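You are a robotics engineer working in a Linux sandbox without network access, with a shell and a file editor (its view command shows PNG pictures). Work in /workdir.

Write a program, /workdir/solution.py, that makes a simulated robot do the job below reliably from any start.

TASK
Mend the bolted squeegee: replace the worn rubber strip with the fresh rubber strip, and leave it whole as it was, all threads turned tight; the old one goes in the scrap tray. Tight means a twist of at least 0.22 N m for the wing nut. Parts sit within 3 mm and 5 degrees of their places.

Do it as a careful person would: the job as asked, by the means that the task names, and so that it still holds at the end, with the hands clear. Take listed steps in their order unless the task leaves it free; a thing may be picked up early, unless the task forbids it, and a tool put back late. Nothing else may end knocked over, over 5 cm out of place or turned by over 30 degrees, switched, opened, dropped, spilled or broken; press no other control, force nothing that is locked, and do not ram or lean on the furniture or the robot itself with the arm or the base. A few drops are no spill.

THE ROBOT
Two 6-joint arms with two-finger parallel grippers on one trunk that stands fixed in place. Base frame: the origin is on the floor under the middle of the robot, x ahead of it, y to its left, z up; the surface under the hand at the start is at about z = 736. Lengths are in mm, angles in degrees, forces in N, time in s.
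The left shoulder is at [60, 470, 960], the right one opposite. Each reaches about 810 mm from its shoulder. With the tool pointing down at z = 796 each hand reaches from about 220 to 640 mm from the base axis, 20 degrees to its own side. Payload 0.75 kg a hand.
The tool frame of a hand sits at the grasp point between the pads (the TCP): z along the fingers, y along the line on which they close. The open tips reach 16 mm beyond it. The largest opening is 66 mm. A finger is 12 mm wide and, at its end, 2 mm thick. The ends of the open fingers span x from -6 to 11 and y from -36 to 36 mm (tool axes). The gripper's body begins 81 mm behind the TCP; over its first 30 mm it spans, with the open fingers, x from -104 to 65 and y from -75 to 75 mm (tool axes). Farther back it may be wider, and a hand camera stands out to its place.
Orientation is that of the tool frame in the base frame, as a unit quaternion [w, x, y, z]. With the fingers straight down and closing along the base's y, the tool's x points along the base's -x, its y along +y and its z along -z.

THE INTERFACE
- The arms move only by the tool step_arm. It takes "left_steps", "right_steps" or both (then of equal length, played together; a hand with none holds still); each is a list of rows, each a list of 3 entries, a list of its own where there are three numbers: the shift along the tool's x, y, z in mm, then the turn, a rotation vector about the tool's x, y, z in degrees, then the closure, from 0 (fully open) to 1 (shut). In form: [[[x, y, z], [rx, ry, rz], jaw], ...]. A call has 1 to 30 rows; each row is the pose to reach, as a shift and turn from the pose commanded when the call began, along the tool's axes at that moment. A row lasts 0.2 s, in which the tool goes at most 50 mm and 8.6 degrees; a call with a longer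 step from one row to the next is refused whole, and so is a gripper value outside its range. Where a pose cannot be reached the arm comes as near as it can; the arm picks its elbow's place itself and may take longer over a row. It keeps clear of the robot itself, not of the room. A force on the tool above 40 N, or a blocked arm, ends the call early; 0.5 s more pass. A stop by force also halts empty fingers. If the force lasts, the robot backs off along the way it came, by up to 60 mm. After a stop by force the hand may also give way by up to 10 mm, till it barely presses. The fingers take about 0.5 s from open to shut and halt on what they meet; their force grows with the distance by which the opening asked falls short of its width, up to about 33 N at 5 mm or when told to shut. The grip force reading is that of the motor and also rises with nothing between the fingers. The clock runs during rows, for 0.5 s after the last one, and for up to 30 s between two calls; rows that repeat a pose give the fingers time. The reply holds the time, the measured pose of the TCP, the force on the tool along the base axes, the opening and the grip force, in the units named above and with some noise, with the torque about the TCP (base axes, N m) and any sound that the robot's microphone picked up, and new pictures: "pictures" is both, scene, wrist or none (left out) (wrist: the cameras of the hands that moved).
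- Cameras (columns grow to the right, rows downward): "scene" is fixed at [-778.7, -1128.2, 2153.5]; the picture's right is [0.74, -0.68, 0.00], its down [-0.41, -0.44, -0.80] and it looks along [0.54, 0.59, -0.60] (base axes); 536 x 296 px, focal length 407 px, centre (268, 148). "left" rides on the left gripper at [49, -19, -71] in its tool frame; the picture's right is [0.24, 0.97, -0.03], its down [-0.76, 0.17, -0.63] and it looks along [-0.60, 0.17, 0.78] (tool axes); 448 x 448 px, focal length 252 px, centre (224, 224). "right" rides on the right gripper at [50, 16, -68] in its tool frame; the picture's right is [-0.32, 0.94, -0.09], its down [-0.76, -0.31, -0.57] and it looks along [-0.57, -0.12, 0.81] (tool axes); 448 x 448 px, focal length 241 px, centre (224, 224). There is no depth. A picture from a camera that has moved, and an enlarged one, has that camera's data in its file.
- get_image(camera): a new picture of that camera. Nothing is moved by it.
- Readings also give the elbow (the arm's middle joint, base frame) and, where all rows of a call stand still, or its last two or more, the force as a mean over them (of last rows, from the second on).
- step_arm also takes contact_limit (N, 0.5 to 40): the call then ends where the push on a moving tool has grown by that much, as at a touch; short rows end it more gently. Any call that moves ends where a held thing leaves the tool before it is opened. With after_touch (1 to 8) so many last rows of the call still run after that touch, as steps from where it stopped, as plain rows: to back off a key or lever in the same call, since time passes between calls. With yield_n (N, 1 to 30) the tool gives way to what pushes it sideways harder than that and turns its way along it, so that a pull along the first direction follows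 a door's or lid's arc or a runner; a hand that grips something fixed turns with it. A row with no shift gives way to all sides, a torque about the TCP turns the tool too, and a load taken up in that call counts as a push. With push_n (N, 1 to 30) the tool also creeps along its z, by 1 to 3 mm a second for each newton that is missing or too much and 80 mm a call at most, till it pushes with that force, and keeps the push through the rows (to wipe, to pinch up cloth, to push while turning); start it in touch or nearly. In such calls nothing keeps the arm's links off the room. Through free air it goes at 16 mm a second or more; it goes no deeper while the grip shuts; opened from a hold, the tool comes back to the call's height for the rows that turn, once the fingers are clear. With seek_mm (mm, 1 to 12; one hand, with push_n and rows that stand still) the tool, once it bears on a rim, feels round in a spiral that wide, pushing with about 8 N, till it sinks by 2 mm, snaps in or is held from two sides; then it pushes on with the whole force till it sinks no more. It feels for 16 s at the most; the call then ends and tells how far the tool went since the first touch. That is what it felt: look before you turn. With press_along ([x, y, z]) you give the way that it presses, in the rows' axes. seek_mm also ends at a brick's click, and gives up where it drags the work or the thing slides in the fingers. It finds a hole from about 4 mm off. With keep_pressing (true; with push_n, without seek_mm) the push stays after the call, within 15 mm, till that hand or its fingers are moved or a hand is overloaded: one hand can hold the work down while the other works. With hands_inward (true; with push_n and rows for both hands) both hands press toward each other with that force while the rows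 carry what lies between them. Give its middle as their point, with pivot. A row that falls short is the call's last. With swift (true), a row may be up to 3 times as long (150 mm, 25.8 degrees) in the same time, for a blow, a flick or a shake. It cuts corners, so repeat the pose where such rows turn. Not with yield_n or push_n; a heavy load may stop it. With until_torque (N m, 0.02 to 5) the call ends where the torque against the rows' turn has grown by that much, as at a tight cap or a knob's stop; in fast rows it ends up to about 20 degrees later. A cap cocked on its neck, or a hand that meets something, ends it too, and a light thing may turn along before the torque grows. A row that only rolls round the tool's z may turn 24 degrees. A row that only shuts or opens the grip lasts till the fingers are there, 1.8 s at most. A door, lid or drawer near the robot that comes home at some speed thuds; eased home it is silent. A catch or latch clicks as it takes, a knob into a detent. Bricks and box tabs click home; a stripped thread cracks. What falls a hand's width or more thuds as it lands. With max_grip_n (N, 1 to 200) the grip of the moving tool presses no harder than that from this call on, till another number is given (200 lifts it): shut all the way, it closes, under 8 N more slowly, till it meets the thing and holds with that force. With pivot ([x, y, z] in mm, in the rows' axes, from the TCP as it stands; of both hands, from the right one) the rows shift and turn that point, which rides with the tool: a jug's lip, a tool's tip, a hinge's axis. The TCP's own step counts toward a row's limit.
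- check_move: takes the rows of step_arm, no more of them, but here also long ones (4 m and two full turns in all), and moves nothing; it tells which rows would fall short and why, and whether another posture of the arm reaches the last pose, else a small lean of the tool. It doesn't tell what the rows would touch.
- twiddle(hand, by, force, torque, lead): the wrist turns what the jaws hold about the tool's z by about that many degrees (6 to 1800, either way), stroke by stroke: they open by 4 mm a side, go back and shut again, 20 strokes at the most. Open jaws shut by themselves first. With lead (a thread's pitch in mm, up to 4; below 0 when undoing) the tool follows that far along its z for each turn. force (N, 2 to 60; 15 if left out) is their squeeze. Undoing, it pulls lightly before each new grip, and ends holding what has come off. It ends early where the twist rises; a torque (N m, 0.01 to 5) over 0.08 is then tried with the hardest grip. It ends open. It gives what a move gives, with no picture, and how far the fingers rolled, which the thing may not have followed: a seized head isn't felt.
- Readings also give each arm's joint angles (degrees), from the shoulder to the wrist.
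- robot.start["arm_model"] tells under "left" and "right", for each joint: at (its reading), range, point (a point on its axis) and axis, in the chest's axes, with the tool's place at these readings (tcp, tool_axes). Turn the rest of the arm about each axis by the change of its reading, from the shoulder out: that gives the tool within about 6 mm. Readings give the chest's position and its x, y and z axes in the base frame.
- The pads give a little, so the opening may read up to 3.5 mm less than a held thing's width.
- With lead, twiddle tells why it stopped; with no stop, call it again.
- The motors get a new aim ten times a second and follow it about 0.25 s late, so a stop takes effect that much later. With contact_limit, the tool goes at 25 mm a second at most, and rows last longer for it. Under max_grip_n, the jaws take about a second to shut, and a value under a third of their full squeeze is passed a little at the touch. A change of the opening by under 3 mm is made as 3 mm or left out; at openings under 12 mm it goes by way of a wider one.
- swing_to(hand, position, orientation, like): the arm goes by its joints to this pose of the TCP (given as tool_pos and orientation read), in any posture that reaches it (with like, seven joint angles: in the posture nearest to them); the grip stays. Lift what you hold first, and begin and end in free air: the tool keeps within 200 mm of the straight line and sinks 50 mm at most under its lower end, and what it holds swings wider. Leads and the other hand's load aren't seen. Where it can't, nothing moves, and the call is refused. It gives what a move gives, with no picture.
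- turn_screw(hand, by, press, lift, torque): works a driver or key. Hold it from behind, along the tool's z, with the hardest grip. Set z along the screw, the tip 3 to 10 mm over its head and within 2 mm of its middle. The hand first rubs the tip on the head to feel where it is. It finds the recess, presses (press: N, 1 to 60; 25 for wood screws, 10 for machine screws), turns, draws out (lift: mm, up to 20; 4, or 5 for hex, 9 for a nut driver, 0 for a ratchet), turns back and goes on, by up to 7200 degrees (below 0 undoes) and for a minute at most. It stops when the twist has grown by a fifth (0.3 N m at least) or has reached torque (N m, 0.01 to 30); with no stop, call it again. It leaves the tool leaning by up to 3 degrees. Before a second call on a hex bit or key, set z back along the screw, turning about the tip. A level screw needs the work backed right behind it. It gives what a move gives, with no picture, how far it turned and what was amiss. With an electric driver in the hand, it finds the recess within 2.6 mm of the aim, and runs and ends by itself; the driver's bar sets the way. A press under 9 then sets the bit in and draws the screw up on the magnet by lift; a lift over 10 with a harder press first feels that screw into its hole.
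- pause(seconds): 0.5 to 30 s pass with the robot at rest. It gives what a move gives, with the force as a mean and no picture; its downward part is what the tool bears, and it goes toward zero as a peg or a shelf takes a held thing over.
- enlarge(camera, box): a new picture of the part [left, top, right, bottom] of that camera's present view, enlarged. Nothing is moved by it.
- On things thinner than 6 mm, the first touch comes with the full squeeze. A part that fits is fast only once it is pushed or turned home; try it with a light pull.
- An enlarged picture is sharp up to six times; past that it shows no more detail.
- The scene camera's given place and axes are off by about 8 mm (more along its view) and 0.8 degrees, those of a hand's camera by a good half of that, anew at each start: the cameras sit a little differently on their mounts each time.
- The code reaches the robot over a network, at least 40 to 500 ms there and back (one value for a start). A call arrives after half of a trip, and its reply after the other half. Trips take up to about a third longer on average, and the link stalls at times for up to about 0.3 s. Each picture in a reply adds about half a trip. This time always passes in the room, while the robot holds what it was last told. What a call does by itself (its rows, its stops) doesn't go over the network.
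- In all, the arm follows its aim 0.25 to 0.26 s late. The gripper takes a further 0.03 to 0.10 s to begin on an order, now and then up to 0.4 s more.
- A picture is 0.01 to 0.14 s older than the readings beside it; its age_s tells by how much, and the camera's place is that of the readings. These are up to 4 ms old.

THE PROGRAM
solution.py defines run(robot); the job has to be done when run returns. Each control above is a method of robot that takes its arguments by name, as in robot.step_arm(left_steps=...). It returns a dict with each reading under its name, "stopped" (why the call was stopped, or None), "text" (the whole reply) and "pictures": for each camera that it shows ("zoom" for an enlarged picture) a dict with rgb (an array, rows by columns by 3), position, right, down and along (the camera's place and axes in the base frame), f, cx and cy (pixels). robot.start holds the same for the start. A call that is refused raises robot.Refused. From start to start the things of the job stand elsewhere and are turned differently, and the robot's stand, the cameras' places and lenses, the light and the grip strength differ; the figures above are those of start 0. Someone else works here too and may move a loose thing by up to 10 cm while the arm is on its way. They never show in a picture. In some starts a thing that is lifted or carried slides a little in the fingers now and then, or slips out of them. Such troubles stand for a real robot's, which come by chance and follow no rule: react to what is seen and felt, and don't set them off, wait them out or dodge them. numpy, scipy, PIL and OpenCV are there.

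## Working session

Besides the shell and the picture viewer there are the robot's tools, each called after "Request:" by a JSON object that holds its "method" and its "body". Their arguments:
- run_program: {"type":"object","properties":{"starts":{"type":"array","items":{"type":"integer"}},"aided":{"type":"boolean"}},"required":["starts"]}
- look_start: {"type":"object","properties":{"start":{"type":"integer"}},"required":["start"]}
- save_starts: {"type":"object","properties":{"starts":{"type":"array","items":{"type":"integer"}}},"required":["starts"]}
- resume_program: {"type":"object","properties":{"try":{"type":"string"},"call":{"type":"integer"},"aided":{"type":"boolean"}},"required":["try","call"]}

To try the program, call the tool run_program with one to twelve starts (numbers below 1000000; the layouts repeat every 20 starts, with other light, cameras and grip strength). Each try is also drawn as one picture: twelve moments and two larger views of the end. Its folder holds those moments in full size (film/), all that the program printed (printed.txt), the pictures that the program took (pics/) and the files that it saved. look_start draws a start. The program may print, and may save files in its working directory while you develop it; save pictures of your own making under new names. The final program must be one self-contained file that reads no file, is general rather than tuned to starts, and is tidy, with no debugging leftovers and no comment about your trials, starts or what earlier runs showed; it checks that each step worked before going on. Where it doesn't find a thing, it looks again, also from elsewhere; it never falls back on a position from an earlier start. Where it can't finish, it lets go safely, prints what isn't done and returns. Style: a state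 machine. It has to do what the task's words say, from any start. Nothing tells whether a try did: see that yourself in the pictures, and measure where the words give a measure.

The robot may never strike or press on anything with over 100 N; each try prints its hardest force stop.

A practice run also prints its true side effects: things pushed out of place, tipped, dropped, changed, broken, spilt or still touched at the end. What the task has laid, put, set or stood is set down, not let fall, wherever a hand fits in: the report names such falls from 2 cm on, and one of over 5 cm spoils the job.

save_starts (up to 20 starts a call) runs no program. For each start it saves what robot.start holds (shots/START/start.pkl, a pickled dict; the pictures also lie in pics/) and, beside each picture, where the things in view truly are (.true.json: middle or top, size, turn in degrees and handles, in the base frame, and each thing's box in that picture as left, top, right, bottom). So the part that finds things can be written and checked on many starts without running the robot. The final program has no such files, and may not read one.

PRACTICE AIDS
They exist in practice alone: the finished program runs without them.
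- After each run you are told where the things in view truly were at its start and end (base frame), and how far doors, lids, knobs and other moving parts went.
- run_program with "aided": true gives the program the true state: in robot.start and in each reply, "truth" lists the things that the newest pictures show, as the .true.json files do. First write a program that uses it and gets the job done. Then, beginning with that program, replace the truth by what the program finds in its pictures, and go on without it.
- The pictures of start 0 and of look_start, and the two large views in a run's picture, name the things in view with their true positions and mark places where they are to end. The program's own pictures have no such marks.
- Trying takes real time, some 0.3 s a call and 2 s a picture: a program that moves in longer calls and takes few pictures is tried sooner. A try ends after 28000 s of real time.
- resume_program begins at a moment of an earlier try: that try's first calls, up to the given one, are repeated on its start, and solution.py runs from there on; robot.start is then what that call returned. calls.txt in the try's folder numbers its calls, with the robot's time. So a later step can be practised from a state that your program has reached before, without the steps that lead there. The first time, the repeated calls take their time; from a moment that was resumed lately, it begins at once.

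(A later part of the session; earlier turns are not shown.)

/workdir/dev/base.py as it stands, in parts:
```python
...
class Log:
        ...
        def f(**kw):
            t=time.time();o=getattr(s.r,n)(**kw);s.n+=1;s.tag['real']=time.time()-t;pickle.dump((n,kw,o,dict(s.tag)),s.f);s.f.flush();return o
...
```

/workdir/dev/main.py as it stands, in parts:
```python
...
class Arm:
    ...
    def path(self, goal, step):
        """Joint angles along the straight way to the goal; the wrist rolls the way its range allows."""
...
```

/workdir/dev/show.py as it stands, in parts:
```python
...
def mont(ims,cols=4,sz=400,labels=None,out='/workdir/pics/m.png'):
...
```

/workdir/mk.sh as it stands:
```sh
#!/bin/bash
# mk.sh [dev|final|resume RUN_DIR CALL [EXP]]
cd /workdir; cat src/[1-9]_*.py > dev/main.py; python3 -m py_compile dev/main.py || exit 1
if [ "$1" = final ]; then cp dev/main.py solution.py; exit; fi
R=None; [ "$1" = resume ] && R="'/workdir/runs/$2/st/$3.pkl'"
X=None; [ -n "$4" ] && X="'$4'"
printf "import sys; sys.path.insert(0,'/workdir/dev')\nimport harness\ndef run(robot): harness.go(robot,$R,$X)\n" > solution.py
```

Request:
{"method": "run_program", "body": {"starts": [200,201,202,203,204,205,206,207,208,214,215,217]}}

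```text
start 200: the program ran to its end; ended at 1959 s after 1266 calls; force stops 0; side effects: none; picture: runs/060_start200/film.png
truly, at the start (base frame, mm): bolted squeegee middle [403.0, 166.0, 756.0], turned -98.0 degrees; fresh rubber strip middle [338.0, 451.0, 758.0], turned -96.0 degrees; clamp bar middle [373.0, 170.0, 761.0], turned -97.0 degrees; wing nut middle [382.0, 241.0, 776.0], turned -98.0 degrees; wing nut middle [364.0, 100.0, 777.0], turned -13.0 degrees; worn rubber strip middle [361.0, 172.0, 753.0], turned -97.0 degrees; scrap top [362.0, -98.0, 740.0], turned -108.0 degrees; scrap tray middle [362.0, -98.0, 750.0], turned -108.0 degrees; squeegee parts board middle [445.0, 440.0, 746.0], turned -96.0 degrees; leaflet middle [701.0, 69.0, 869.0], turned -96.0 degrees
truly, at the end (base frame, mm): bolted squeegee middle [395.0, 171.0, 756.0], turned -102.0 degrees; fresh rubber strip middle [353.0, 181.0, 753.0], turned -103.0 degrees; clamp bar middle [365.0, 178.0, 761.0], turned -103.0 degrees; wing nut middle [380.0, 247.0, 776.0], turned -40.0 degrees; wing nut middle [365.0, 178.0, 776.0], turned -49.0 degrees; wing nut middle [350.0, 108.0, 776.0], turned 136.0 degrees; worn rubber strip middle [360.0, -100.0, 744.0], turned 71.0 degrees; scrap top [360.0, -94.0, 740.0], turned -108.0 degrees; squeegee parts board middle [445.0, 440.0, 746.0], turned -96.0 degrees; scrap tray middle [360.0, -94.0, 750.0], turned -108.0 degrees
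Setback in fit_on: the wing nut does not go onto the studs
Done: the fresh strip is clamped, the wing nuts are tight and the worn strip is in the scrap tray.

start 201: the program ran to its end; ended at 2124 s after 1426 calls; force stops 0; side effects: none; picture: runs/060_start201/film.png
truly, at the start (base frame, mm): bolted squeegee middle [430.0, 34.0, 751.0], turned -126.0 degrees; fresh rubber strip middle [395.0, 336.0, 753.0], turned -94.0 degrees; clamp bar middle [405.0, 53.0, 756.0], turned -126.0 degrees; wing nut middle [448.0, 112.0, 772.0], turned 67.0 degrees; wing nut middle [405.0, 53.0, 772.0], turned -126.0 degrees; wing nut middle [361.0, -7.0, 772.0], turned -7.0 degrees; worn rubber strip middle [394.0, 60.0, 747.0], turned -126.0 degrees; scrap top [469.0, -267.0, 734.0], turned -84.0 degrees; scrap tray middle [469.0, -267.0, 745.0], turned -84.0 degrees; squeegee parts board middle [505.0, 328.0, 741.0], turned -94.0 degrees
truly, at the end (base frame, mm): bolted squeegee middle [419.0, 43.0, 751.0], turned -129.0 degrees; fresh rubber strip middle [384.0, 71.0, 747.0], turned -129.0 degrees; clamp bar middle [395.0, 62.0, 756.0], turned -129.0 degrees; wing nut middle [440.0, 120.0, 771.0], turned 68.0 degrees; wing nut middle [394.0, 62.0, 771.0], turned 175.0 degrees; wing nut middle [348.0, 5.0, 771.0], turned -94.0 degrees; worn rubber strip middle [466.0, -268.0, 739.0], turned 96.0 degrees; scrap top [468.0, -267.0, 734.0], turned -84.0 degrees; squeegee parts board middle [505.0, 328.0, 741.0], turned -94.0 degrees; scrap tray middle [468.0, -267.0, 745.0], turned -84.0 degrees
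Setback in fit_on: the squeegee is not where it was
Setback in pick: the wing nut is not where it was
Setback in fit_on: the wing nut does not go onto the studs
Setback in fit_on: the wing nut has turned in the fingers
Done: the fresh strip is clamped, the wing nuts are tight and the worn strip is in the scrap tray.

start 202: the program ran to its end; ended at 1971 s after 1295 calls; force stops 0; side effects: none; picture: runs/060_start202/film.png
truly, at the start (base frame, mm): bolted squeegee middle [437.0, 70.0, 758.0], turned -97.0 degrees; fresh rubber strip middle [394.0, 345.0, 760.0], turned -94.0 degrees; clamp bar middle [406.0, 74.0, 763.0], turned -97.0 degrees; wing nut middle [416.0, 144.0, 778.0], turned 90.0 degrees; wing nut middle [407.0, 74.0, 778.0], turned 153.0 degrees; wing nut middle [398.0, 4.0, 778.0], turned 94.0 degrees; worn rubber strip middle [394.0, 76.0, 754.0], turned -97.0 degrees; scrap top [429.0, -253.0, 741.0], turned -100.0 degrees; squeegee parts board middle [500.0, 338.0, 747.0], turned -94.0 degrees; scrap tray middle [429.0, -253.0, 752.0], turned -100.0 degrees; leaflet middle [765.0, 60.0, 870.0], turned -95.0 degrees
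truly, at the end (base frame, mm): bolted squeegee middle [417.0, 92.0, 758.0], turned -101.0 degrees; fresh rubber strip middle [375.0, 100.0, 754.0], turned -101.0 degrees; clamp bar middle [387.0, 98.0, 763.0], turned -100.0 degrees; wing nut middle [400.0, 167.0, 777.0], turned -146.0 degrees; wing nut middle [387.0, 98.0, 777.0], turned -134.0 degrees; wing nut middle [374.0, 28.0, 777.0], turned 39.0 degrees; worn rubber strip middle [427.0, -254.0, 746.0], turned 79.0 degrees; scrap top [428.0, -253.0, 741.0], turned -100.0 degrees; scrap tray middle [428.0, -253.0, 752.0], turned -100.0 degrees; squeegee parts board middle [500.0, 338.0, 747.0], turned -94.0 degrees
Done: the fresh strip is clamped, the wing nuts are tight and the worn strip is in the scrap tray.

start 203: the program ran to its end; ended at 1647 s after 1174 calls; force stops 0; side effects: none; picture: runs/060_start203/film.png
truly, at the start (base frame, mm): bolted squeegee middle [376.0, 126.0, 754.0], turned -67.0 degrees; fresh rubber strip middle [364.0, 425.0, 756.0], turned -88.0 degrees; clamp bar middle [350.0, 115.0, 759.0], turned -67.0 degrees; wing nut middle [350.0, 115.0, 773.0], turned 48.0 degrees; wing nut middle [376.0, 54.0, 772.0], turned -67.0 degrees; worn rubber strip middle [339.0, 110.0, 751.0], turned -67.0 degrees; scrap top [445.0, -141.0, 739.0], turned -99.0 degrees; scrap tray middle [445.0, -141.0, 750.0], turned -99.0 degrees; squeegee parts board middle [463.0, 430.0, 745.0], turned -88.0 degrees; leaflet middle [762.0, 168.0, 868.0], turned -87.0 degrees
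truly, at the end (base frame, mm): bolted squeegee middle [371.0, 136.0, 754.0], turned -71.0 degrees; fresh rubber strip middle [333.0, 124.0, 751.0], turned -71.0 degrees; clamp bar middle [343.0, 128.0, 759.0], turned -71.0 degrees; wing nut middle [323.0, 189.0, 772.0], turned -134.0 degrees; wing nut middle [344.0, 127.0, 772.0], turned -163.0 degrees; wing nut middle [366.0, 65.0, 772.0], turned -16.0 degrees; worn rubber strip middle [445.0, -144.0, 744.0], turned 81.0 degrees; scrap top [449.0, -141.0, 739.0], turned -99.0 degrees; squeegee parts board middle [463.0, 430.0, 745.0], turned -88.0 degrees; scrap tray middle [449.0, -141.0, 750.0], turned -99.0 degrees
Setback in tighten: the wing nut is not yet tight
Setback in tighten: the wing nut is not yet tight
Done: the fresh strip is clamped, the wing nuts are tight and the worn strip is in the scrap tray.

start 204: the program ran to its end; ended at 1878 s after 1284 calls; force stops 0; side effects: none; picture: runs/060_start204/film.png
truly, at the start (base frame, mm): bolted squeegee middle [380.0, 146.0, 760.0], turned -84.0 degrees; fresh rubber strip middle [417.0, 387.0, 762.0], turned -93.0 degrees; clamp bar middle [352.0, 143.0, 764.0], turned -84.0 degrees; wing nut middle [345.0, 209.0, 778.0], turned -84.0 degrees; wing nut middle [352.0, 143.0, 778.0], turned 74.0 degrees; wing nut middle [359.0, 77.0, 778.0], turned -84.0 degrees; worn rubber strip middle [341.0, 142.0, 756.0], turned -84.0 degrees; scrap top [459.0, -194.0, 744.0], turned -106.0 degrees; scrap tray middle [459.0, -194.0, 755.0], turned -106.0 degrees; squeegee parts board middle [516.0, 381.0, 750.0], turned -93.0 degrees
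truly, at the end (base frame, mm): bolted squeegee middle [373.0, 148.0, 760.0], turned -85.0 degrees; fresh rubber strip middle [333.0, 144.0, 756.0], turned -85.0 degrees; clamp bar middle [345.0, 145.0, 764.0], turned -85.0 degrees; wing nut middle [339.0, 211.0, 778.0], turned 105.0 degrees; wing nut middle [345.0, 145.0, 778.0], turned 141.0 degrees; wing nut middle [351.0, 79.0, 778.0], turned 143.0 degrees; worn rubber strip middle [460.0, -195.0, 749.0], turned 74.0 degrees; scrap top [457.0, -193.0, 744.0], turned -106.0 degrees; squeegee parts board middle [516.0, 381.0, 750.0], turned -93.0 degrees; scrap tray middle [457.0, -193.0, 755.0], turned -106.0 degrees
Setback in pick: stopped in row 8 (left hand): the held thing left the tool; the commanded pose is now the measured one
Setback in fit_on: the wing nut does not go onto the studs
Setback in fit_on: the wing nut does not go onto the studs
Setback in pick: the wing nut is not where it was
Done: the fresh strip is clamped, the wing nuts are tight and the worn strip is in the scrap tray.

start 205: the program ran to its end; ended at 1996 s after 1116 calls; force stops 0; side effects: none; picture: runs/060_start205/film.png
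truly, at the start (base frame, mm): bolted squeegee middle [380.0, 206.0, 770.0], turned -73.0 degrees; fresh rubber strip middle [293.0, 453.0, 772.0], turned -85.0 degrees; clamp bar middle [352.0, 198.0, 775.0], turned -73.0 degrees; wing nut middle [332.0, 264.0, 789.0], turned -73.0 degrees; wing nut middle [352.0, 198.0, 790.0], turned 51.0 degrees; wing nut middle [372.0, 132.0, 790.0], turned -31.0 degrees; worn rubber strip middle [341.0, 194.0, 766.0], turned -73.0 degrees; scrap top [415.0, -68.0, 754.0], turned -83.0 degrees; scrap tray middle [415.0, -68.0, 764.0], turned -83.0 degrees; squeegee parts board middle [396.0, 462.0, 760.0], turned -85.0 degrees; leaflet middle [708.0, 237.0, 883.0], turned -87.0 degrees
truly, at the end (base frame, mm): bolted squeegee middle [381.0, 208.0, 770.0], turned -83.0 degrees; fresh rubber strip middle [340.0, 204.0, 766.0], turned -83.0 degrees; clamp bar middle [351.0, 204.0, 775.0], turned -83.0 degrees; wing nut middle [342.0, 273.0, 789.0], turned -145.0 degrees; wing nut middle [351.0, 205.0, 789.0], turned -144.0 degrees; wing nut middle [360.0, 136.0, 789.0], turned -145.0 degrees; worn rubber strip middle [415.0, -69.0, 758.0], turned 97.0 degrees; scrap top [415.0, -68.0, 754.0], turned -83.0 degrees; squeegee parts board middle [396.0, 462.0, 760.0], turned -85.0 degrees
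Setback in pick: the wing nut is not where it was
Setback in tighten: the wing nut is not yet tight
Done: the fresh strip is clamped, the wing nuts are tight and the worn strip is in the scrap tray.

start 206: the program ran to its end; ended at 3306 s after 1685 calls; force stops 0; side effects: none; picture: runs/060_start206/film.png
truly, at the start (base frame, mm): bolted squeegee middle [410.0, 94.0, 750.0], turned -143.0 degrees; fresh rubber strip middle [405.0, 332.0, 752.0], turned -93.0 degrees; clamp bar middle [394.0, 116.0, 755.0], turned -143.0 degrees; wing nut middle [446.0, 155.0, 770.0], turned 104.0 degrees; wing nut middle [394.0, 116.0, 769.0], turned -64.0 degrees; wing nut middle [342.0, 77.0, 768.0], turned -143.0 degrees; worn rubber strip middle [387.0, 125.0, 747.0], turned -143.0 degrees; scrap top [443.0, -276.0, 735.0], turned -105.0 degrees; scrap tray middle [443.0, -276.0, 746.0], turned -105.0 degrees; squeegee parts board middle [502.0, 327.0, 741.0], turned -93.0 degrees
truly, at the end (base frame, mm): bolted squeegee middle [414.0, 110.0, 750.0], turned -138.0 degrees; fresh rubber strip middle [405.0, 332.0, 752.0], turned -93.0 degrees; clamp bar middle [475.0, 327.0, 753.0], turned 87.0 degrees; wing nut middle [573.0, 399.0, 751.0], turned 88.0 degrees; wing nut middle [568.0, 325.0, 751.0], turned 88.0 degrees; wing nut middle [567.0, 250.0, 751.0], turned -93.0 degrees; worn rubber strip middle [389.0, 140.0, 747.0], turned -138.0 degrees; scrap tray middle [443.0, -276.0, 746.0], turned -105.0 degrees; squeegee parts board middle [502.0, 327.0, 741.0], turned -93.0 degrees
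Setback in pick: the worn strip binds on the studs
Setback in pick: the worn strip binds on the studs
Setback in pick: the worn strip binds on the studs
Setback in pick: the worn strip binds on the studs
Setback in pick: the worn strip binds on the studs
Setback in pick: the worn strip binds on the studs
Setback in pick: the worn strip binds on the studs
Setback in pick: the worn strip binds on the studs
Setback in pick: the worn strip binds on the studs
Setback in pick: the worn strip binds on the studs
Setback in pick: the worn strip binds on the studs
Setback in pick: the worn strip binds on the studs
Setback in pick: the worn strip binds on the studs
Setback in pick: the worn strip binds on the studs
Setback in pick: the worn strip binds on the studs
Setback in pick: the worn strip binds on the studs
Setback in pick: the worn strip binds on the studs
Setback in pick: the worn strip binds on the studs
Setback in pick: the worn strip binds on the studs
Setback in pick: the worn strip binds on the studs
Setback in pick: the worn strip binds on the studs
Setback in pick: the worn strip binds on the studs
Setback in pick: the worn strip binds on the studs
Setback in pick: the worn strip binds on the studs
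Setback in pick: the worn strip binds on the studs
Setback in pick: the worn strip binds on the studs
Setback in pick: the worn strip binds on the studs
Setback in pick: the worn strip binds on the studs
Setback in pick: the worn strip binds on the studs
Setback in pick: the worn strip binds on the studs
Not done: the worn strip is not in the scrap tray.
Not done: the fresh strip is not fast in its place.
Not done: the clamp bar is not fast in its place.
Not done: the wing nut is not fast in its place.
Not done: the wing nut is not fast in its place.
Not done: the wing nut is not fast in its place.

start 207: the program ran to its end; ended at 2026 s after 1246 calls; force stops 0; side effects: none; picture: runs/060_start207/film.png
truly, at the start (base frame, mm): bolted squeegee middle [350.0, 106.0, 766.0], turned -101.0 degrees; fresh rubber strip middle [365.0, 429.0, 768.0], turned -92.0 degrees; clamp bar middle [319.0, 112.0, 772.0], turned -101.0 degrees; wing nut middle [332.0, 184.0, 787.0], turned -101.0 degrees; wing nut middle [319.0, 112.0, 788.0], turned 38.0 degrees; wing nut middle [306.0, 40.0, 787.0], turned -101.0 degrees; worn rubber strip middle [307.0, 114.0, 763.0], turned -101.0 degrees; scrap top [507.0, -186.0, 749.0], turned -90.0 degrees; scrap tray middle [507.0, -186.0, 760.0], turned -90.0 degrees; squeegee parts board middle [474.0, 426.0, 756.0], turned -92.0 degrees
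truly, at the end (base frame, mm): bolted squeegee middle [343.0, 116.0, 766.0], turned -97.0 degrees; fresh rubber strip middle [300.0, 121.0, 763.0], turned -97.0 degrees; clamp bar middle [312.0, 119.0, 772.0], turned -97.0 degrees; wing nut middle [321.0, 192.0, 787.0], turned -121.0 degrees; wing nut middle [312.0, 119.0, 787.0], turned -124.0 degrees; wing nut middle [303.0, 47.0, 787.0], turned 56.0 degrees; worn rubber strip middle [504.0, -186.0, 754.0], turned 90.0 degrees; scrap top [507.0, -185.0, 749.0], turned -90.0 degrees; squeegee parts board middle [474.0, 426.0, 756.0], turned -92.0 degrees; scrap tray middle [507.0, -185.0, 760.0], turned -90.0 degrees
Done: the fresh strip is clamped, the wing nuts are tight and the worn strip is in the scrap tray.

start 208: the program ran to its end; ended at 1664 s after 1212 calls; force stops 0; side effects: none; picture: runs/060_start208/film.png
truly, at the start (base frame, mm): bolted squeegee middle [407.0, 35.0, 755.0], turned -123.0 degrees; fresh rubber strip middle [396.0, 347.0, 757.0], turned -95.0 degrees; clamp bar middle [383.0, 50.0, 760.0], turned -123.0 degrees; wing nut middle [419.0, 106.0, 775.0], turned -159.0 degrees; wing nut middle [383.0, 50.0, 774.0], turned 129.0 degrees; wing nut middle [347.0, -5.0, 775.0], turned 134.0 degrees; worn rubber strip middle [374.0, 56.0, 752.0], turned -123.0 degrees; scrap top [437.0, -241.0, 740.0], turned -112.0 degrees; scrap tray middle [437.0, -241.0, 751.0], turned -112.0 degrees; squeegee parts board middle [495.0, 339.0, 746.0], turned -95.0 degrees; leaflet middle [746.0, 38.0, 869.0], turned -95.0 degrees
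truly, at the end (base frame, mm): bolted squeegee middle [394.0, 55.0, 755.0], turned -115.0 degrees; fresh rubber strip middle [359.0, 72.0, 752.0], turned -115.0 degrees; clamp bar middle [368.0, 67.0, 760.0], turned -115.0 degrees; wing nut middle [396.0, 127.0, 774.0], turned -10.0 degrees; wing nut middle [368.0, 67.0, 774.0], turned 165.0 degrees; wing nut middle [340.0, 7.0, 774.0], turned 165.0 degrees; worn rubber strip middle [433.0, -244.0, 745.0], turned 68.0 degrees; scrap top [434.0, -240.0, 740.0], turned -112.0 degrees; scrap tray middle [434.0, -240.0, 751.0], turned -112.0 degrees; squeegee parts board middle [495.0, 339.0, 746.0], turned -95.0 degrees
Done: the fresh strip is clamped, the wing nuts are tight and the worn strip is in the scrap tray.

start 214: the program ran to its end; ended at 2261 s after 1346 calls; force stops 1, the hardest at 58 N; side effects: none; picture: runs/060_start214/film.png
truly, at the start (base frame, mm): bolted squeegee middle [352.0, 179.0, 751.0], turned -82.0 degrees; fresh rubber strip middle [237.0, 462.0, 753.0], turned -84.0 degrees; clamp bar middle [324.0, 175.0, 755.0], turned -82.0 degrees; wing nut middle [315.0, 240.0, 771.0], turned -87.0 degrees; wing nut middle [324.0, 175.0, 769.0], turned 62.0 degrees; wing nut middle [334.0, 110.0, 769.0], turned -82.0 degrees; worn rubber strip middle [313.0, 174.0, 747.0], turned -82.0 degrees; scrap top [352.0, -89.0, 736.0], turned -89.0 degrees; scrap tray middle [352.0, -89.0, 746.0], turned -89.0 degrees; squeegee parts board middle [335.0, 472.0, 741.0], turned -84.0 degrees; leaflet middle [643.0, 261.0, 865.0], turned -84.0 degrees
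truly, at the end (base frame, mm): bolted squeegee middle [361.0, 174.0, 751.0], turned -95.0 degrees; fresh rubber strip middle [322.0, 178.0, 747.0], turned -95.0 degrees; clamp bar middle [333.0, 177.0, 755.0], turned -95.0 degrees; wing nut middle [339.0, 242.0, 769.0], turned -140.0 degrees; wing nut middle [333.0, 176.0, 769.0], turned -145.0 degrees; wing nut middle [328.0, 111.0, 769.0], turned -177.0 degrees; worn rubber strip middle [354.0, -90.0, 740.0], turned 90.0 degrees; scrap top [351.0, -86.0, 736.0], turned -90.0 degrees; squeegee parts board middle [335.0, 472.0, 741.0], turned -84.0 degrees; leaflet middle [643.0, 261.0, 865.0], turned -84.0 degrees; scrap tray middle [351.0, -86.0, 746.0], turned -90.0 degrees
Setback in draw_near: stopped in row 1 (left hand): the force on the tool passed its limit at 58 N (the readings are from after the stop); the commanded pose is now the measured one
Setback in fit_on: the wing nut does not go onto the studs
Setback in fit_on: the wing nut does not go onto the studs
Setback in tighten: the wing nut is not yet tight
Done: the fresh strip is clamped, the wing nuts are tight and the worn strip is in the scrap tray.

start 215: the program ran to its end; ended at 1668 s after 1185 calls; force stops 0; side effects: none; picture: runs/060_start215/film.png
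truly, at the start (base frame, mm): bolted squeegee middle [388.0, 157.0, 768.0], turned -82.0 degrees; fresh rubber strip middle [336.0, 447.0, 770.0], turned -86.0 degrees; clamp bar middle [360.0, 153.0, 773.0], turned -82.0 degrees; wing nut middle [351.0, 219.0, 788.0], turned 71.0 degrees; wing nut middle [360.0, 153.0, 788.0], turned -75.0 degrees; wing nut middle [369.0, 87.0, 787.0], turned 87.0 degrees; worn rubber strip middle [349.0, 152.0, 765.0], turned -82.0 degrees; scrap top [519.0, -139.0, 753.0], turned -83.0 degrees; scrap tray middle [519.0, -139.0, 764.0], turned -83.0 degrees; squeegee parts board middle [435.0, 455.0, 759.0], turned -86.0 degrees; leaflet middle [739.0, 237.0, 882.0], turned -82.0 degrees
truly, at the end (base frame, mm): bolted squeegee middle [375.0, 165.0, 768.0], turned -95.0 degrees; fresh rubber strip middle [335.0, 169.0, 765.0], turned -95.0 degrees; clamp bar middle [347.0, 168.0, 773.0], turned -94.0 degrees; wing nut middle [352.0, 234.0, 787.0], turned -9.0 degrees; wing nut middle [347.0, 168.0, 787.0], turned -24.0 degrees; wing nut middle [342.0, 101.0, 787.0], turned -15.0 degrees; worn rubber strip middle [519.0, -142.0, 758.0], turned 96.0 degrees; scrap top [516.0, -139.0, 753.0], turned -83.0 degrees; squeegee parts board middle [435.0, 455.0, 759.0], turned -86.0 degrees; scrap tray middle [516.0, -139.0, 764.0], turned -83.0 degrees
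Setback in unscrew: the wing nut binds on the studs
Done: the fresh strip is clamped, the wing nuts are tight and the worn strip is in the scrap tray.

start 217: the program ran to its end; ended at 1743 s after 1130 calls; force stops 0; side effects: none; picture: runs/060_start217/film.png
truly, at the start (base frame, mm): bolted squeegee middle [346.0, 103.0, 762.0], turned -72.0 degrees; fresh rubber strip middle [303.0, 391.0, 764.0], turned -89.0 degrees; clamp bar middle [316.0, 93.0, 767.0], turned -72.0 degrees; wing nut middle [294.0, 162.0, 783.0], turned 39.0 degrees; wing nut middle [317.0, 93.0, 783.0], turned 92.0 degrees; wing nut middle [339.0, 24.0, 784.0], turned -136.0 degrees; worn rubber strip middle [305.0, 89.0, 758.0], turned -72.0 degrees; scrap top [392.0, -184.0, 745.0], turned -109.0 degrees; squeegee parts board middle [412.0, 392.0, 752.0], turned -89.0 degrees; scrap tray middle [392.0, -184.0, 756.0], turned -109.0 degrees; leaflet middle [710.0, 140.0, 874.0], turned -92.0 degrees
truly, at the end (base frame, mm): bolted squeegee middle [339.0, 109.0, 762.0], turned -73.0 degrees; fresh rubber strip middle [297.0, 97.0, 758.0], turned -73.0 degrees; clamp bar middle [309.0, 100.0, 767.0], turned -73.0 degrees; wing nut middle [287.0, 170.0, 782.0], turned -102.0 degrees; wing nut middle [309.0, 100.0, 782.0], turned -99.0 degrees; wing nut middle [330.0, 31.0, 782.0], turned -102.0 degrees; worn rubber strip middle [387.0, -186.0, 750.0], turned 70.0 degrees; scrap top [390.0, -181.0, 745.0], turned -109.0 degrees; squeegee parts board middle [412.0, 392.0, 752.0], turned -89.0 degrees; scrap tray middle [390.0, -181.0, 756.0], turned -109.0 degrees
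Done: the fresh strip is clamped, the wing nuts are tight and the worn strip is in the scrap tray.
```

```bash
cd /workdir; ls runs/060_start206/pics | grep png | wc -l; grep -n "" runs/060_start206/calls.txt | sed -n 545,640p | cut -c1-110 | awk 'NR%1==0' | head -100
```

```text
371
545:545 928.5 s get_image
546:546 934.6 s step_arm
547:547 935.6 s step_arm
548:548 935.9 s get_image
549:549 939.3 s step_arm
550:550 944.1 s step_arm
551:551 945.7 s step_arm
552:552 946.0 s get_image
553:553 949.6 s step_arm
554:554 954.4 s step_arm
555:555 955.8 s step_arm
556:556 956.1 s get_image
557:557 959.1 s step_arm
558:558 963.9 s step_arm
559:559 965.9 s step_arm
560:560 966.2 s get_image
561:561 972.1 s step_arm
562:562 973.5 s step_arm
563:563 973.8 s get_image
564:564 977.6 s step_arm
565:565 979.8 s step_arm
566:566 980.9 s swing_to
567:567 982.3 s step_arm
568:568 983.5 s step_arm
569:569 984.5 s swing_to
570:570 986.1 s step_arm
571:571 988.5 s step_arm
572:572 990.7 s step_arm
573:573 991.0 s get_image
574:574 995.8 s step_arm
575:575 996.1 s get_image
576:576 997.7 s step_arm
577:577 999.9 s step_arm
578:578 1001.7 s step_arm
579:579 1002.0 s get_image
580:580 1003.6 s step_arm
581:581 1005.4 s step_arm
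582:582 1005.7 s get_image
583:583 1007.1 s step_arm
584:584 1008.3 s step_arm
585:585 1009.5 s step_arm
586:586 1010.7 s step_arm
587:587 1011.9 s step_arm
588:588 1013.2 s step_arm
589:589 1014.4 s step_arm
590:590 1016.0 s step_arm
591:591 1020.9 s step_arm
592:592 1024.5 s step_arm
593:593 1024.8 s get_image
594:594 1030.8 s step_arm
595:595 1031.0 s get_image
596:596 1034.8 s step_arm
597:597 1039.6 s step_arm
598:598 1041.2 s step_arm
599:599 1041.5 s get_image
600:600 1045.0 s step_arm
601:601 1049.8 s step_arm
602:602 1051.0 s step_arm
603:603 1051.3 s get_image
604:604 1054.2 s step_arm
605:605 1058.8 s step_arm
606:606 1059.1 s get_image
607:607 1062.3 s step_arm
608:608 1064.3 s step_arm
609:609 1065.3 s swing_to
610:610 1066.7 s step_arm
611:611 1067.9 s step_arm
612:612 1068.9 s swing_to
613:613 1070.3 s step_arm
614:614 1072.7 s step_arm
615:615 1074.9 s step_arm
616:616 1075.2 s get_image
617:617 1079.9 s step_arm
618:618 1080.2 s get_image
619:619 1081.8 s step_arm
620:620 1084.0 s step_arm
621:621 1085.8 s step_arm
622:622 1086.1 s get_image
623:623 1087.7 s step_arm
624:624 1089.5 s step_arm
625:625 1089.7 s get_image
626:626 1091.5 s step_arm
627:627 1096.4 s step_arm
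628:628 1100.0 s step_arm
629:629 1100.2 s get_image
630:630 1103.6 s step_arm
631:631 1108.5 s step_arm
632:632 1110.3 s step_arm
633:633 1110.6 s get_image
634:634 1114.0 s step_arm
635:635 1118.8 s step_arm
636:636 1121.0 s step_arm
637:637 1121.3 s get_image
638:638 1124.7 s step_arm
639:639 1129.5 s step_arm
640:640 1131.4 s step_arm
```

View /workdir/runs/060_start206/film.png

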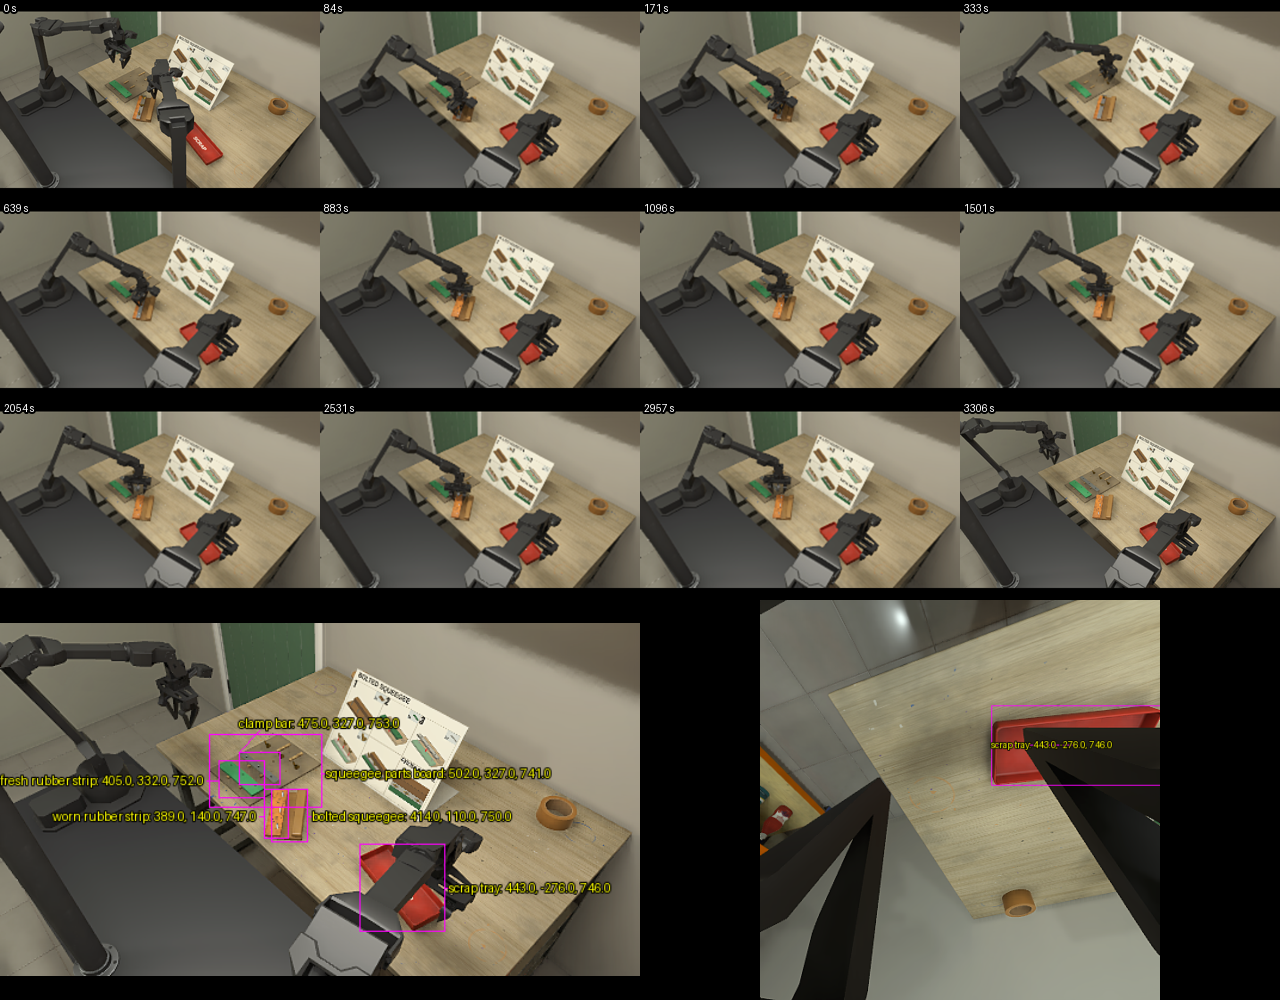

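```bash
cd /workdir; cat > dev/pm.py <<'E'
import sys,cv2,glob; sys.path.insert(0,'/workdir/dev')
from show import mont
d=sys.argv[1];ids=sys.argv[4].split(',')
fs=[glob.glob(f'/workdir/runs/{d}/pics/{int(i):03d}_*.png') for i in ids]
mont([cv2.imread(f[0])[...,::-1] for f in fs if f],int(sys.argv[2]),int(sys.argv[3]),[i for i,f in zip(ids,fs) if f])
E
grep get_image runs/060_start206/calls.txt | awk '$1>470 && $1<720 {printf $1" "}'; python3 dev/pm.py 060_start206 4 400 540,545,548,552,556,560,563,579,593,595,629,633; for s in 6 26 46 126; do ls -d runs/*_start$s; done
```

```text
471 477 479 480 484 487 492 496 499 503 507 509 513 517 520 530 532 536 539 545 548 552 556 560 563 573 575 579 582 593 595 599 603 606 616 618 622 625 629 633 637 641 651 653 657 660 665 669 673 677 687 689 693 696 700 703 706 710 714 718 runs/046_start46
runs/056_start126ls: cannot access 'runs/*_start6': No such file or directory
ls: cannot access 'runs/*_start26': No such file or directory
```

View /workdir/pics/m.png

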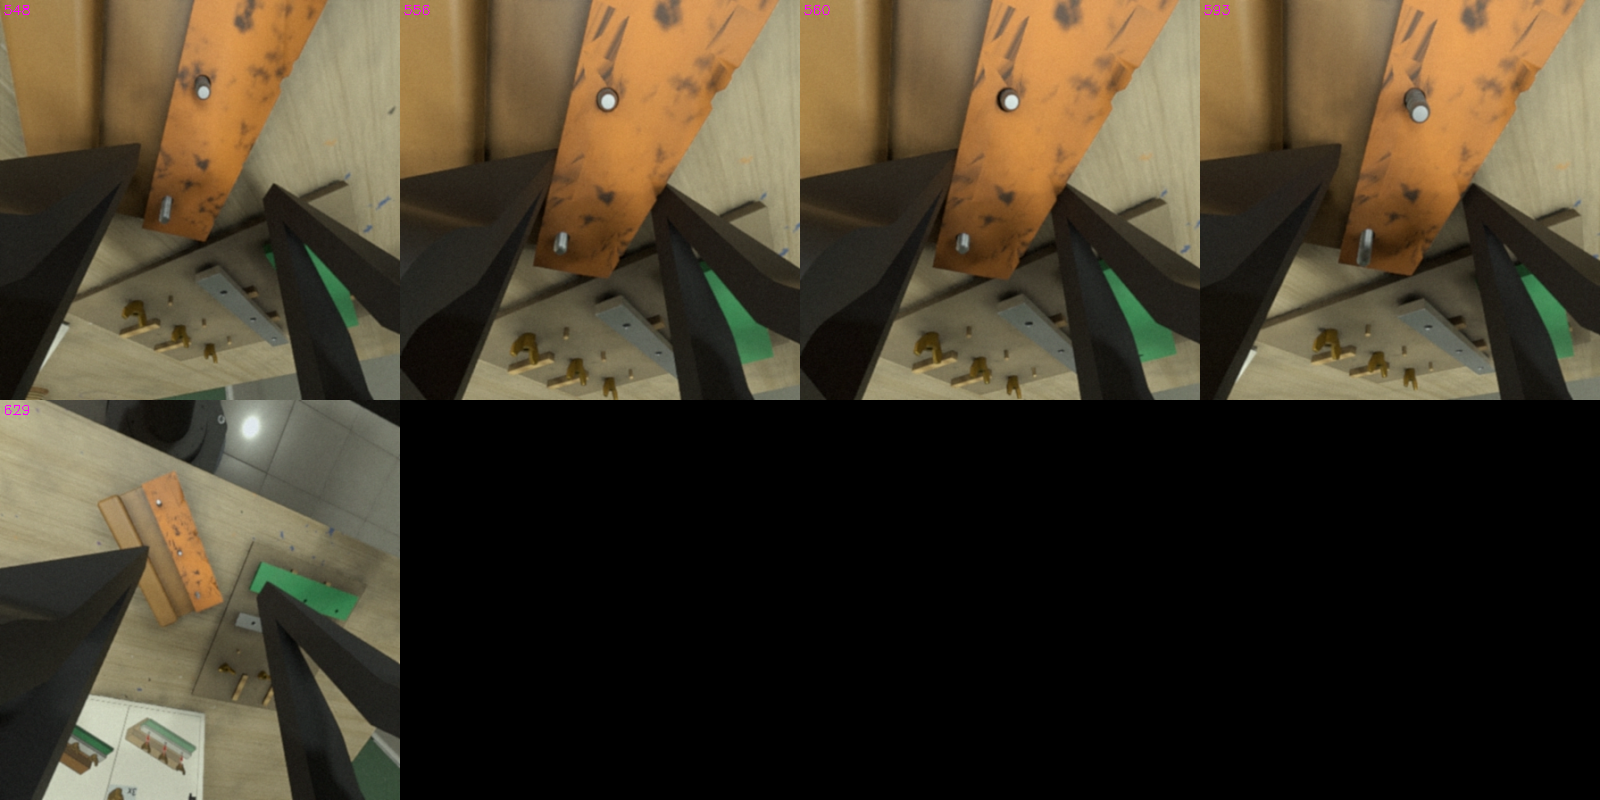

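```bash
cd /workdir; echo 2 > dev/limit; echo "['stop']" > dev/inject; ./mk.sh dev
```

```text
(no output)
```

Request:
{"method": "run_program", "body": {"starts": [206,214,226], "aided": true}}

```text
start 206: the program ran to its end; ended at 996 s after 577 calls; force stops 0; side effects: none; picture: runs/061_start206/film.png
truly, at the start (base frame, mm): bolted squeegee middle [410.0, 94.0, 750.0], turned -143.0 degrees; fresh rubber strip middle [405.0, 332.0, 752.0], turned -93.0 degrees; clamp bar middle [394.0, 116.0, 755.0], turned -143.0 degrees; wing nut middle [446.0, 155.0, 770.0], turned 104.0 degrees; wing nut middle [394.0, 116.0, 769.0], turned -64.0 degrees; wing nut middle [342.0, 77.0, 768.0], turned -143.0 degrees; worn rubber strip middle [387.0, 125.0, 747.0], turned -143.0 degrees; scrap top [443.0, -276.0, 735.0], turned -105.0 degrees; scrap tray middle [443.0, -276.0, 746.0], turned -105.0 degrees; squeegee parts board middle [502.0, 327.0, 741.0], turned -93.0 degrees
truly, at the end (base frame, mm): bolted squeegee middle [417.0, 98.0, 750.0], turned -143.0 degrees; fresh rubber strip middle [405.0, 332.0, 752.0], turned -93.0 degrees; clamp bar middle [476.0, 327.0, 753.0], turned 87.0 degrees; wing nut middle [571.0, 400.0, 751.0], turned 87.0 degrees; wing nut middle [570.0, 325.0, 751.0], turned -94.0 degrees; wing nut middle [564.0, 250.0, 751.0], turned -93.0 degrees; worn rubber strip middle [394.0, 130.0, 747.0], turned -144.0 degrees; scrap tray middle [443.0, -276.0, 746.0], turned -105.0 degrees; squeegee parts board middle [502.0, 327.0, 741.0], turned -93.0 degrees
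531 pick: worn strip binds on the studs; 567 pick: worn strip binds on the studs; Not done: the wing nut is not fast in its place.

start 214: the program ran to its end; ended at 1292 s after 742 calls; force stops 0; side effects: none; picture: runs/061_start214/film.png
truly, at the start (base frame, mm): bolted squeegee middle [352.0, 179.0, 751.0], turned -82.0 degrees; fresh rubber strip middle [237.0, 462.0, 753.0], turned -84.0 degrees; clamp bar middle [324.0, 175.0, 755.0], turned -82.0 degrees; wing nut middle [315.0, 240.0, 771.0], turned -87.0 degrees; wing nut middle [324.0, 175.0, 769.0], turned 62.0 degrees; wing nut middle [334.0, 110.0, 769.0], turned -82.0 degrees; worn rubber strip middle [313.0, 174.0, 747.0], turned -82.0 degrees; scrap top [352.0, -89.0, 736.0], turned -89.0 degrees; scrap tray middle [352.0, -89.0, 746.0], turned -89.0 degrees; squeegee parts board middle [335.0, 472.0, 741.0], turned -84.0 degrees; leaflet middle [643.0, 261.0, 865.0], turned -84.0 degrees
truly, at the end (base frame, mm): bolted squeegee middle [355.0, 178.0, 751.0], turned -83.0 degrees; fresh rubber strip middle [316.0, 173.0, 747.0], turned -83.0 degrees; clamp bar middle [327.0, 175.0, 755.0], turned -83.0 degrees; wing nut middle [393.0, 553.0, 752.0], turned 95.0 degrees; wing nut middle [400.0, 478.0, 752.0], turned 95.0 degrees; wing nut middle [407.0, 401.0, 752.0], turned 94.0 degrees; worn rubber strip middle [352.0, -93.0, 740.0], turned 91.0 degrees; scrap top [354.0, -88.0, 736.0], turned -89.0 degrees; scrap tray middle [354.0, -88.0, 746.0], turned -89.0 degrees; leaflet middle [643.0, 261.0, 865.0], turned -84.0 degrees; squeegee parts board middle [335.0, 472.0, 741.0], turned -84.0 degrees
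701 fit_on: clamp bar does not go onto the studs; SystemError: stop

start 226: the program ran to its end; ended at 1021 s after 541 calls; force stops 0; side effects: none; picture: runs/061_start226/film.png
truly, at the start (base frame, mm): bolted squeegee middle [410.0, 94.0, 750.0], turned -143.0 degrees; fresh rubber strip middle [405.0, 332.0, 752.0], turned -93.0 degrees; clamp bar middle [394.0, 116.0, 755.0], turned -143.0 degrees; wing nut middle [446.0, 155.0, 770.0], turned 104.0 degrees; wing nut middle [394.0, 116.0, 769.0], turned -64.0 degrees; wing nut middle [342.0, 77.0, 768.0], turned -143.0 degrees; worn rubber strip middle [387.0, 125.0, 747.0], turned -143.0 degrees; scrap top [443.0, -276.0, 735.0], turned -105.0 degrees; squeegee parts board middle [502.0, 327.0, 741.0], turned -93.0 degrees; scrap tray middle [443.0, -276.0, 746.0], turned -105.0 degrees
truly, at the end (base frame, mm): bolted squeegee middle [409.0, 104.0, 750.0], turned -141.0 degrees; fresh rubber strip middle [405.0, 332.0, 752.0], turned -93.0 degrees; clamp bar middle [473.0, 329.0, 753.0], turned 88.0 degrees; wing nut middle [571.0, 399.0, 751.0], turned -93.0 degrees; wing nut middle [568.0, 325.0, 751.0], turned -91.0 degrees; wing nut middle [564.0, 249.0, 751.0], turned 87.0 degrees; worn rubber strip middle [385.0, 134.0, 747.0], turned -141.0 degrees; scrap top [443.0, -276.0, 735.0], turned -105.0 degrees; scrap tray middle [443.0, -276.0, 746.0], turned -105.0 degrees; squeegee parts board middle [502.0, 327.0, 741.0], turned -93.0 degrees
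459 pick: clamp bar binds on the studs; 531 pick: worn strip binds on the studs; Not done: the wing nut is not fast in its place.
```

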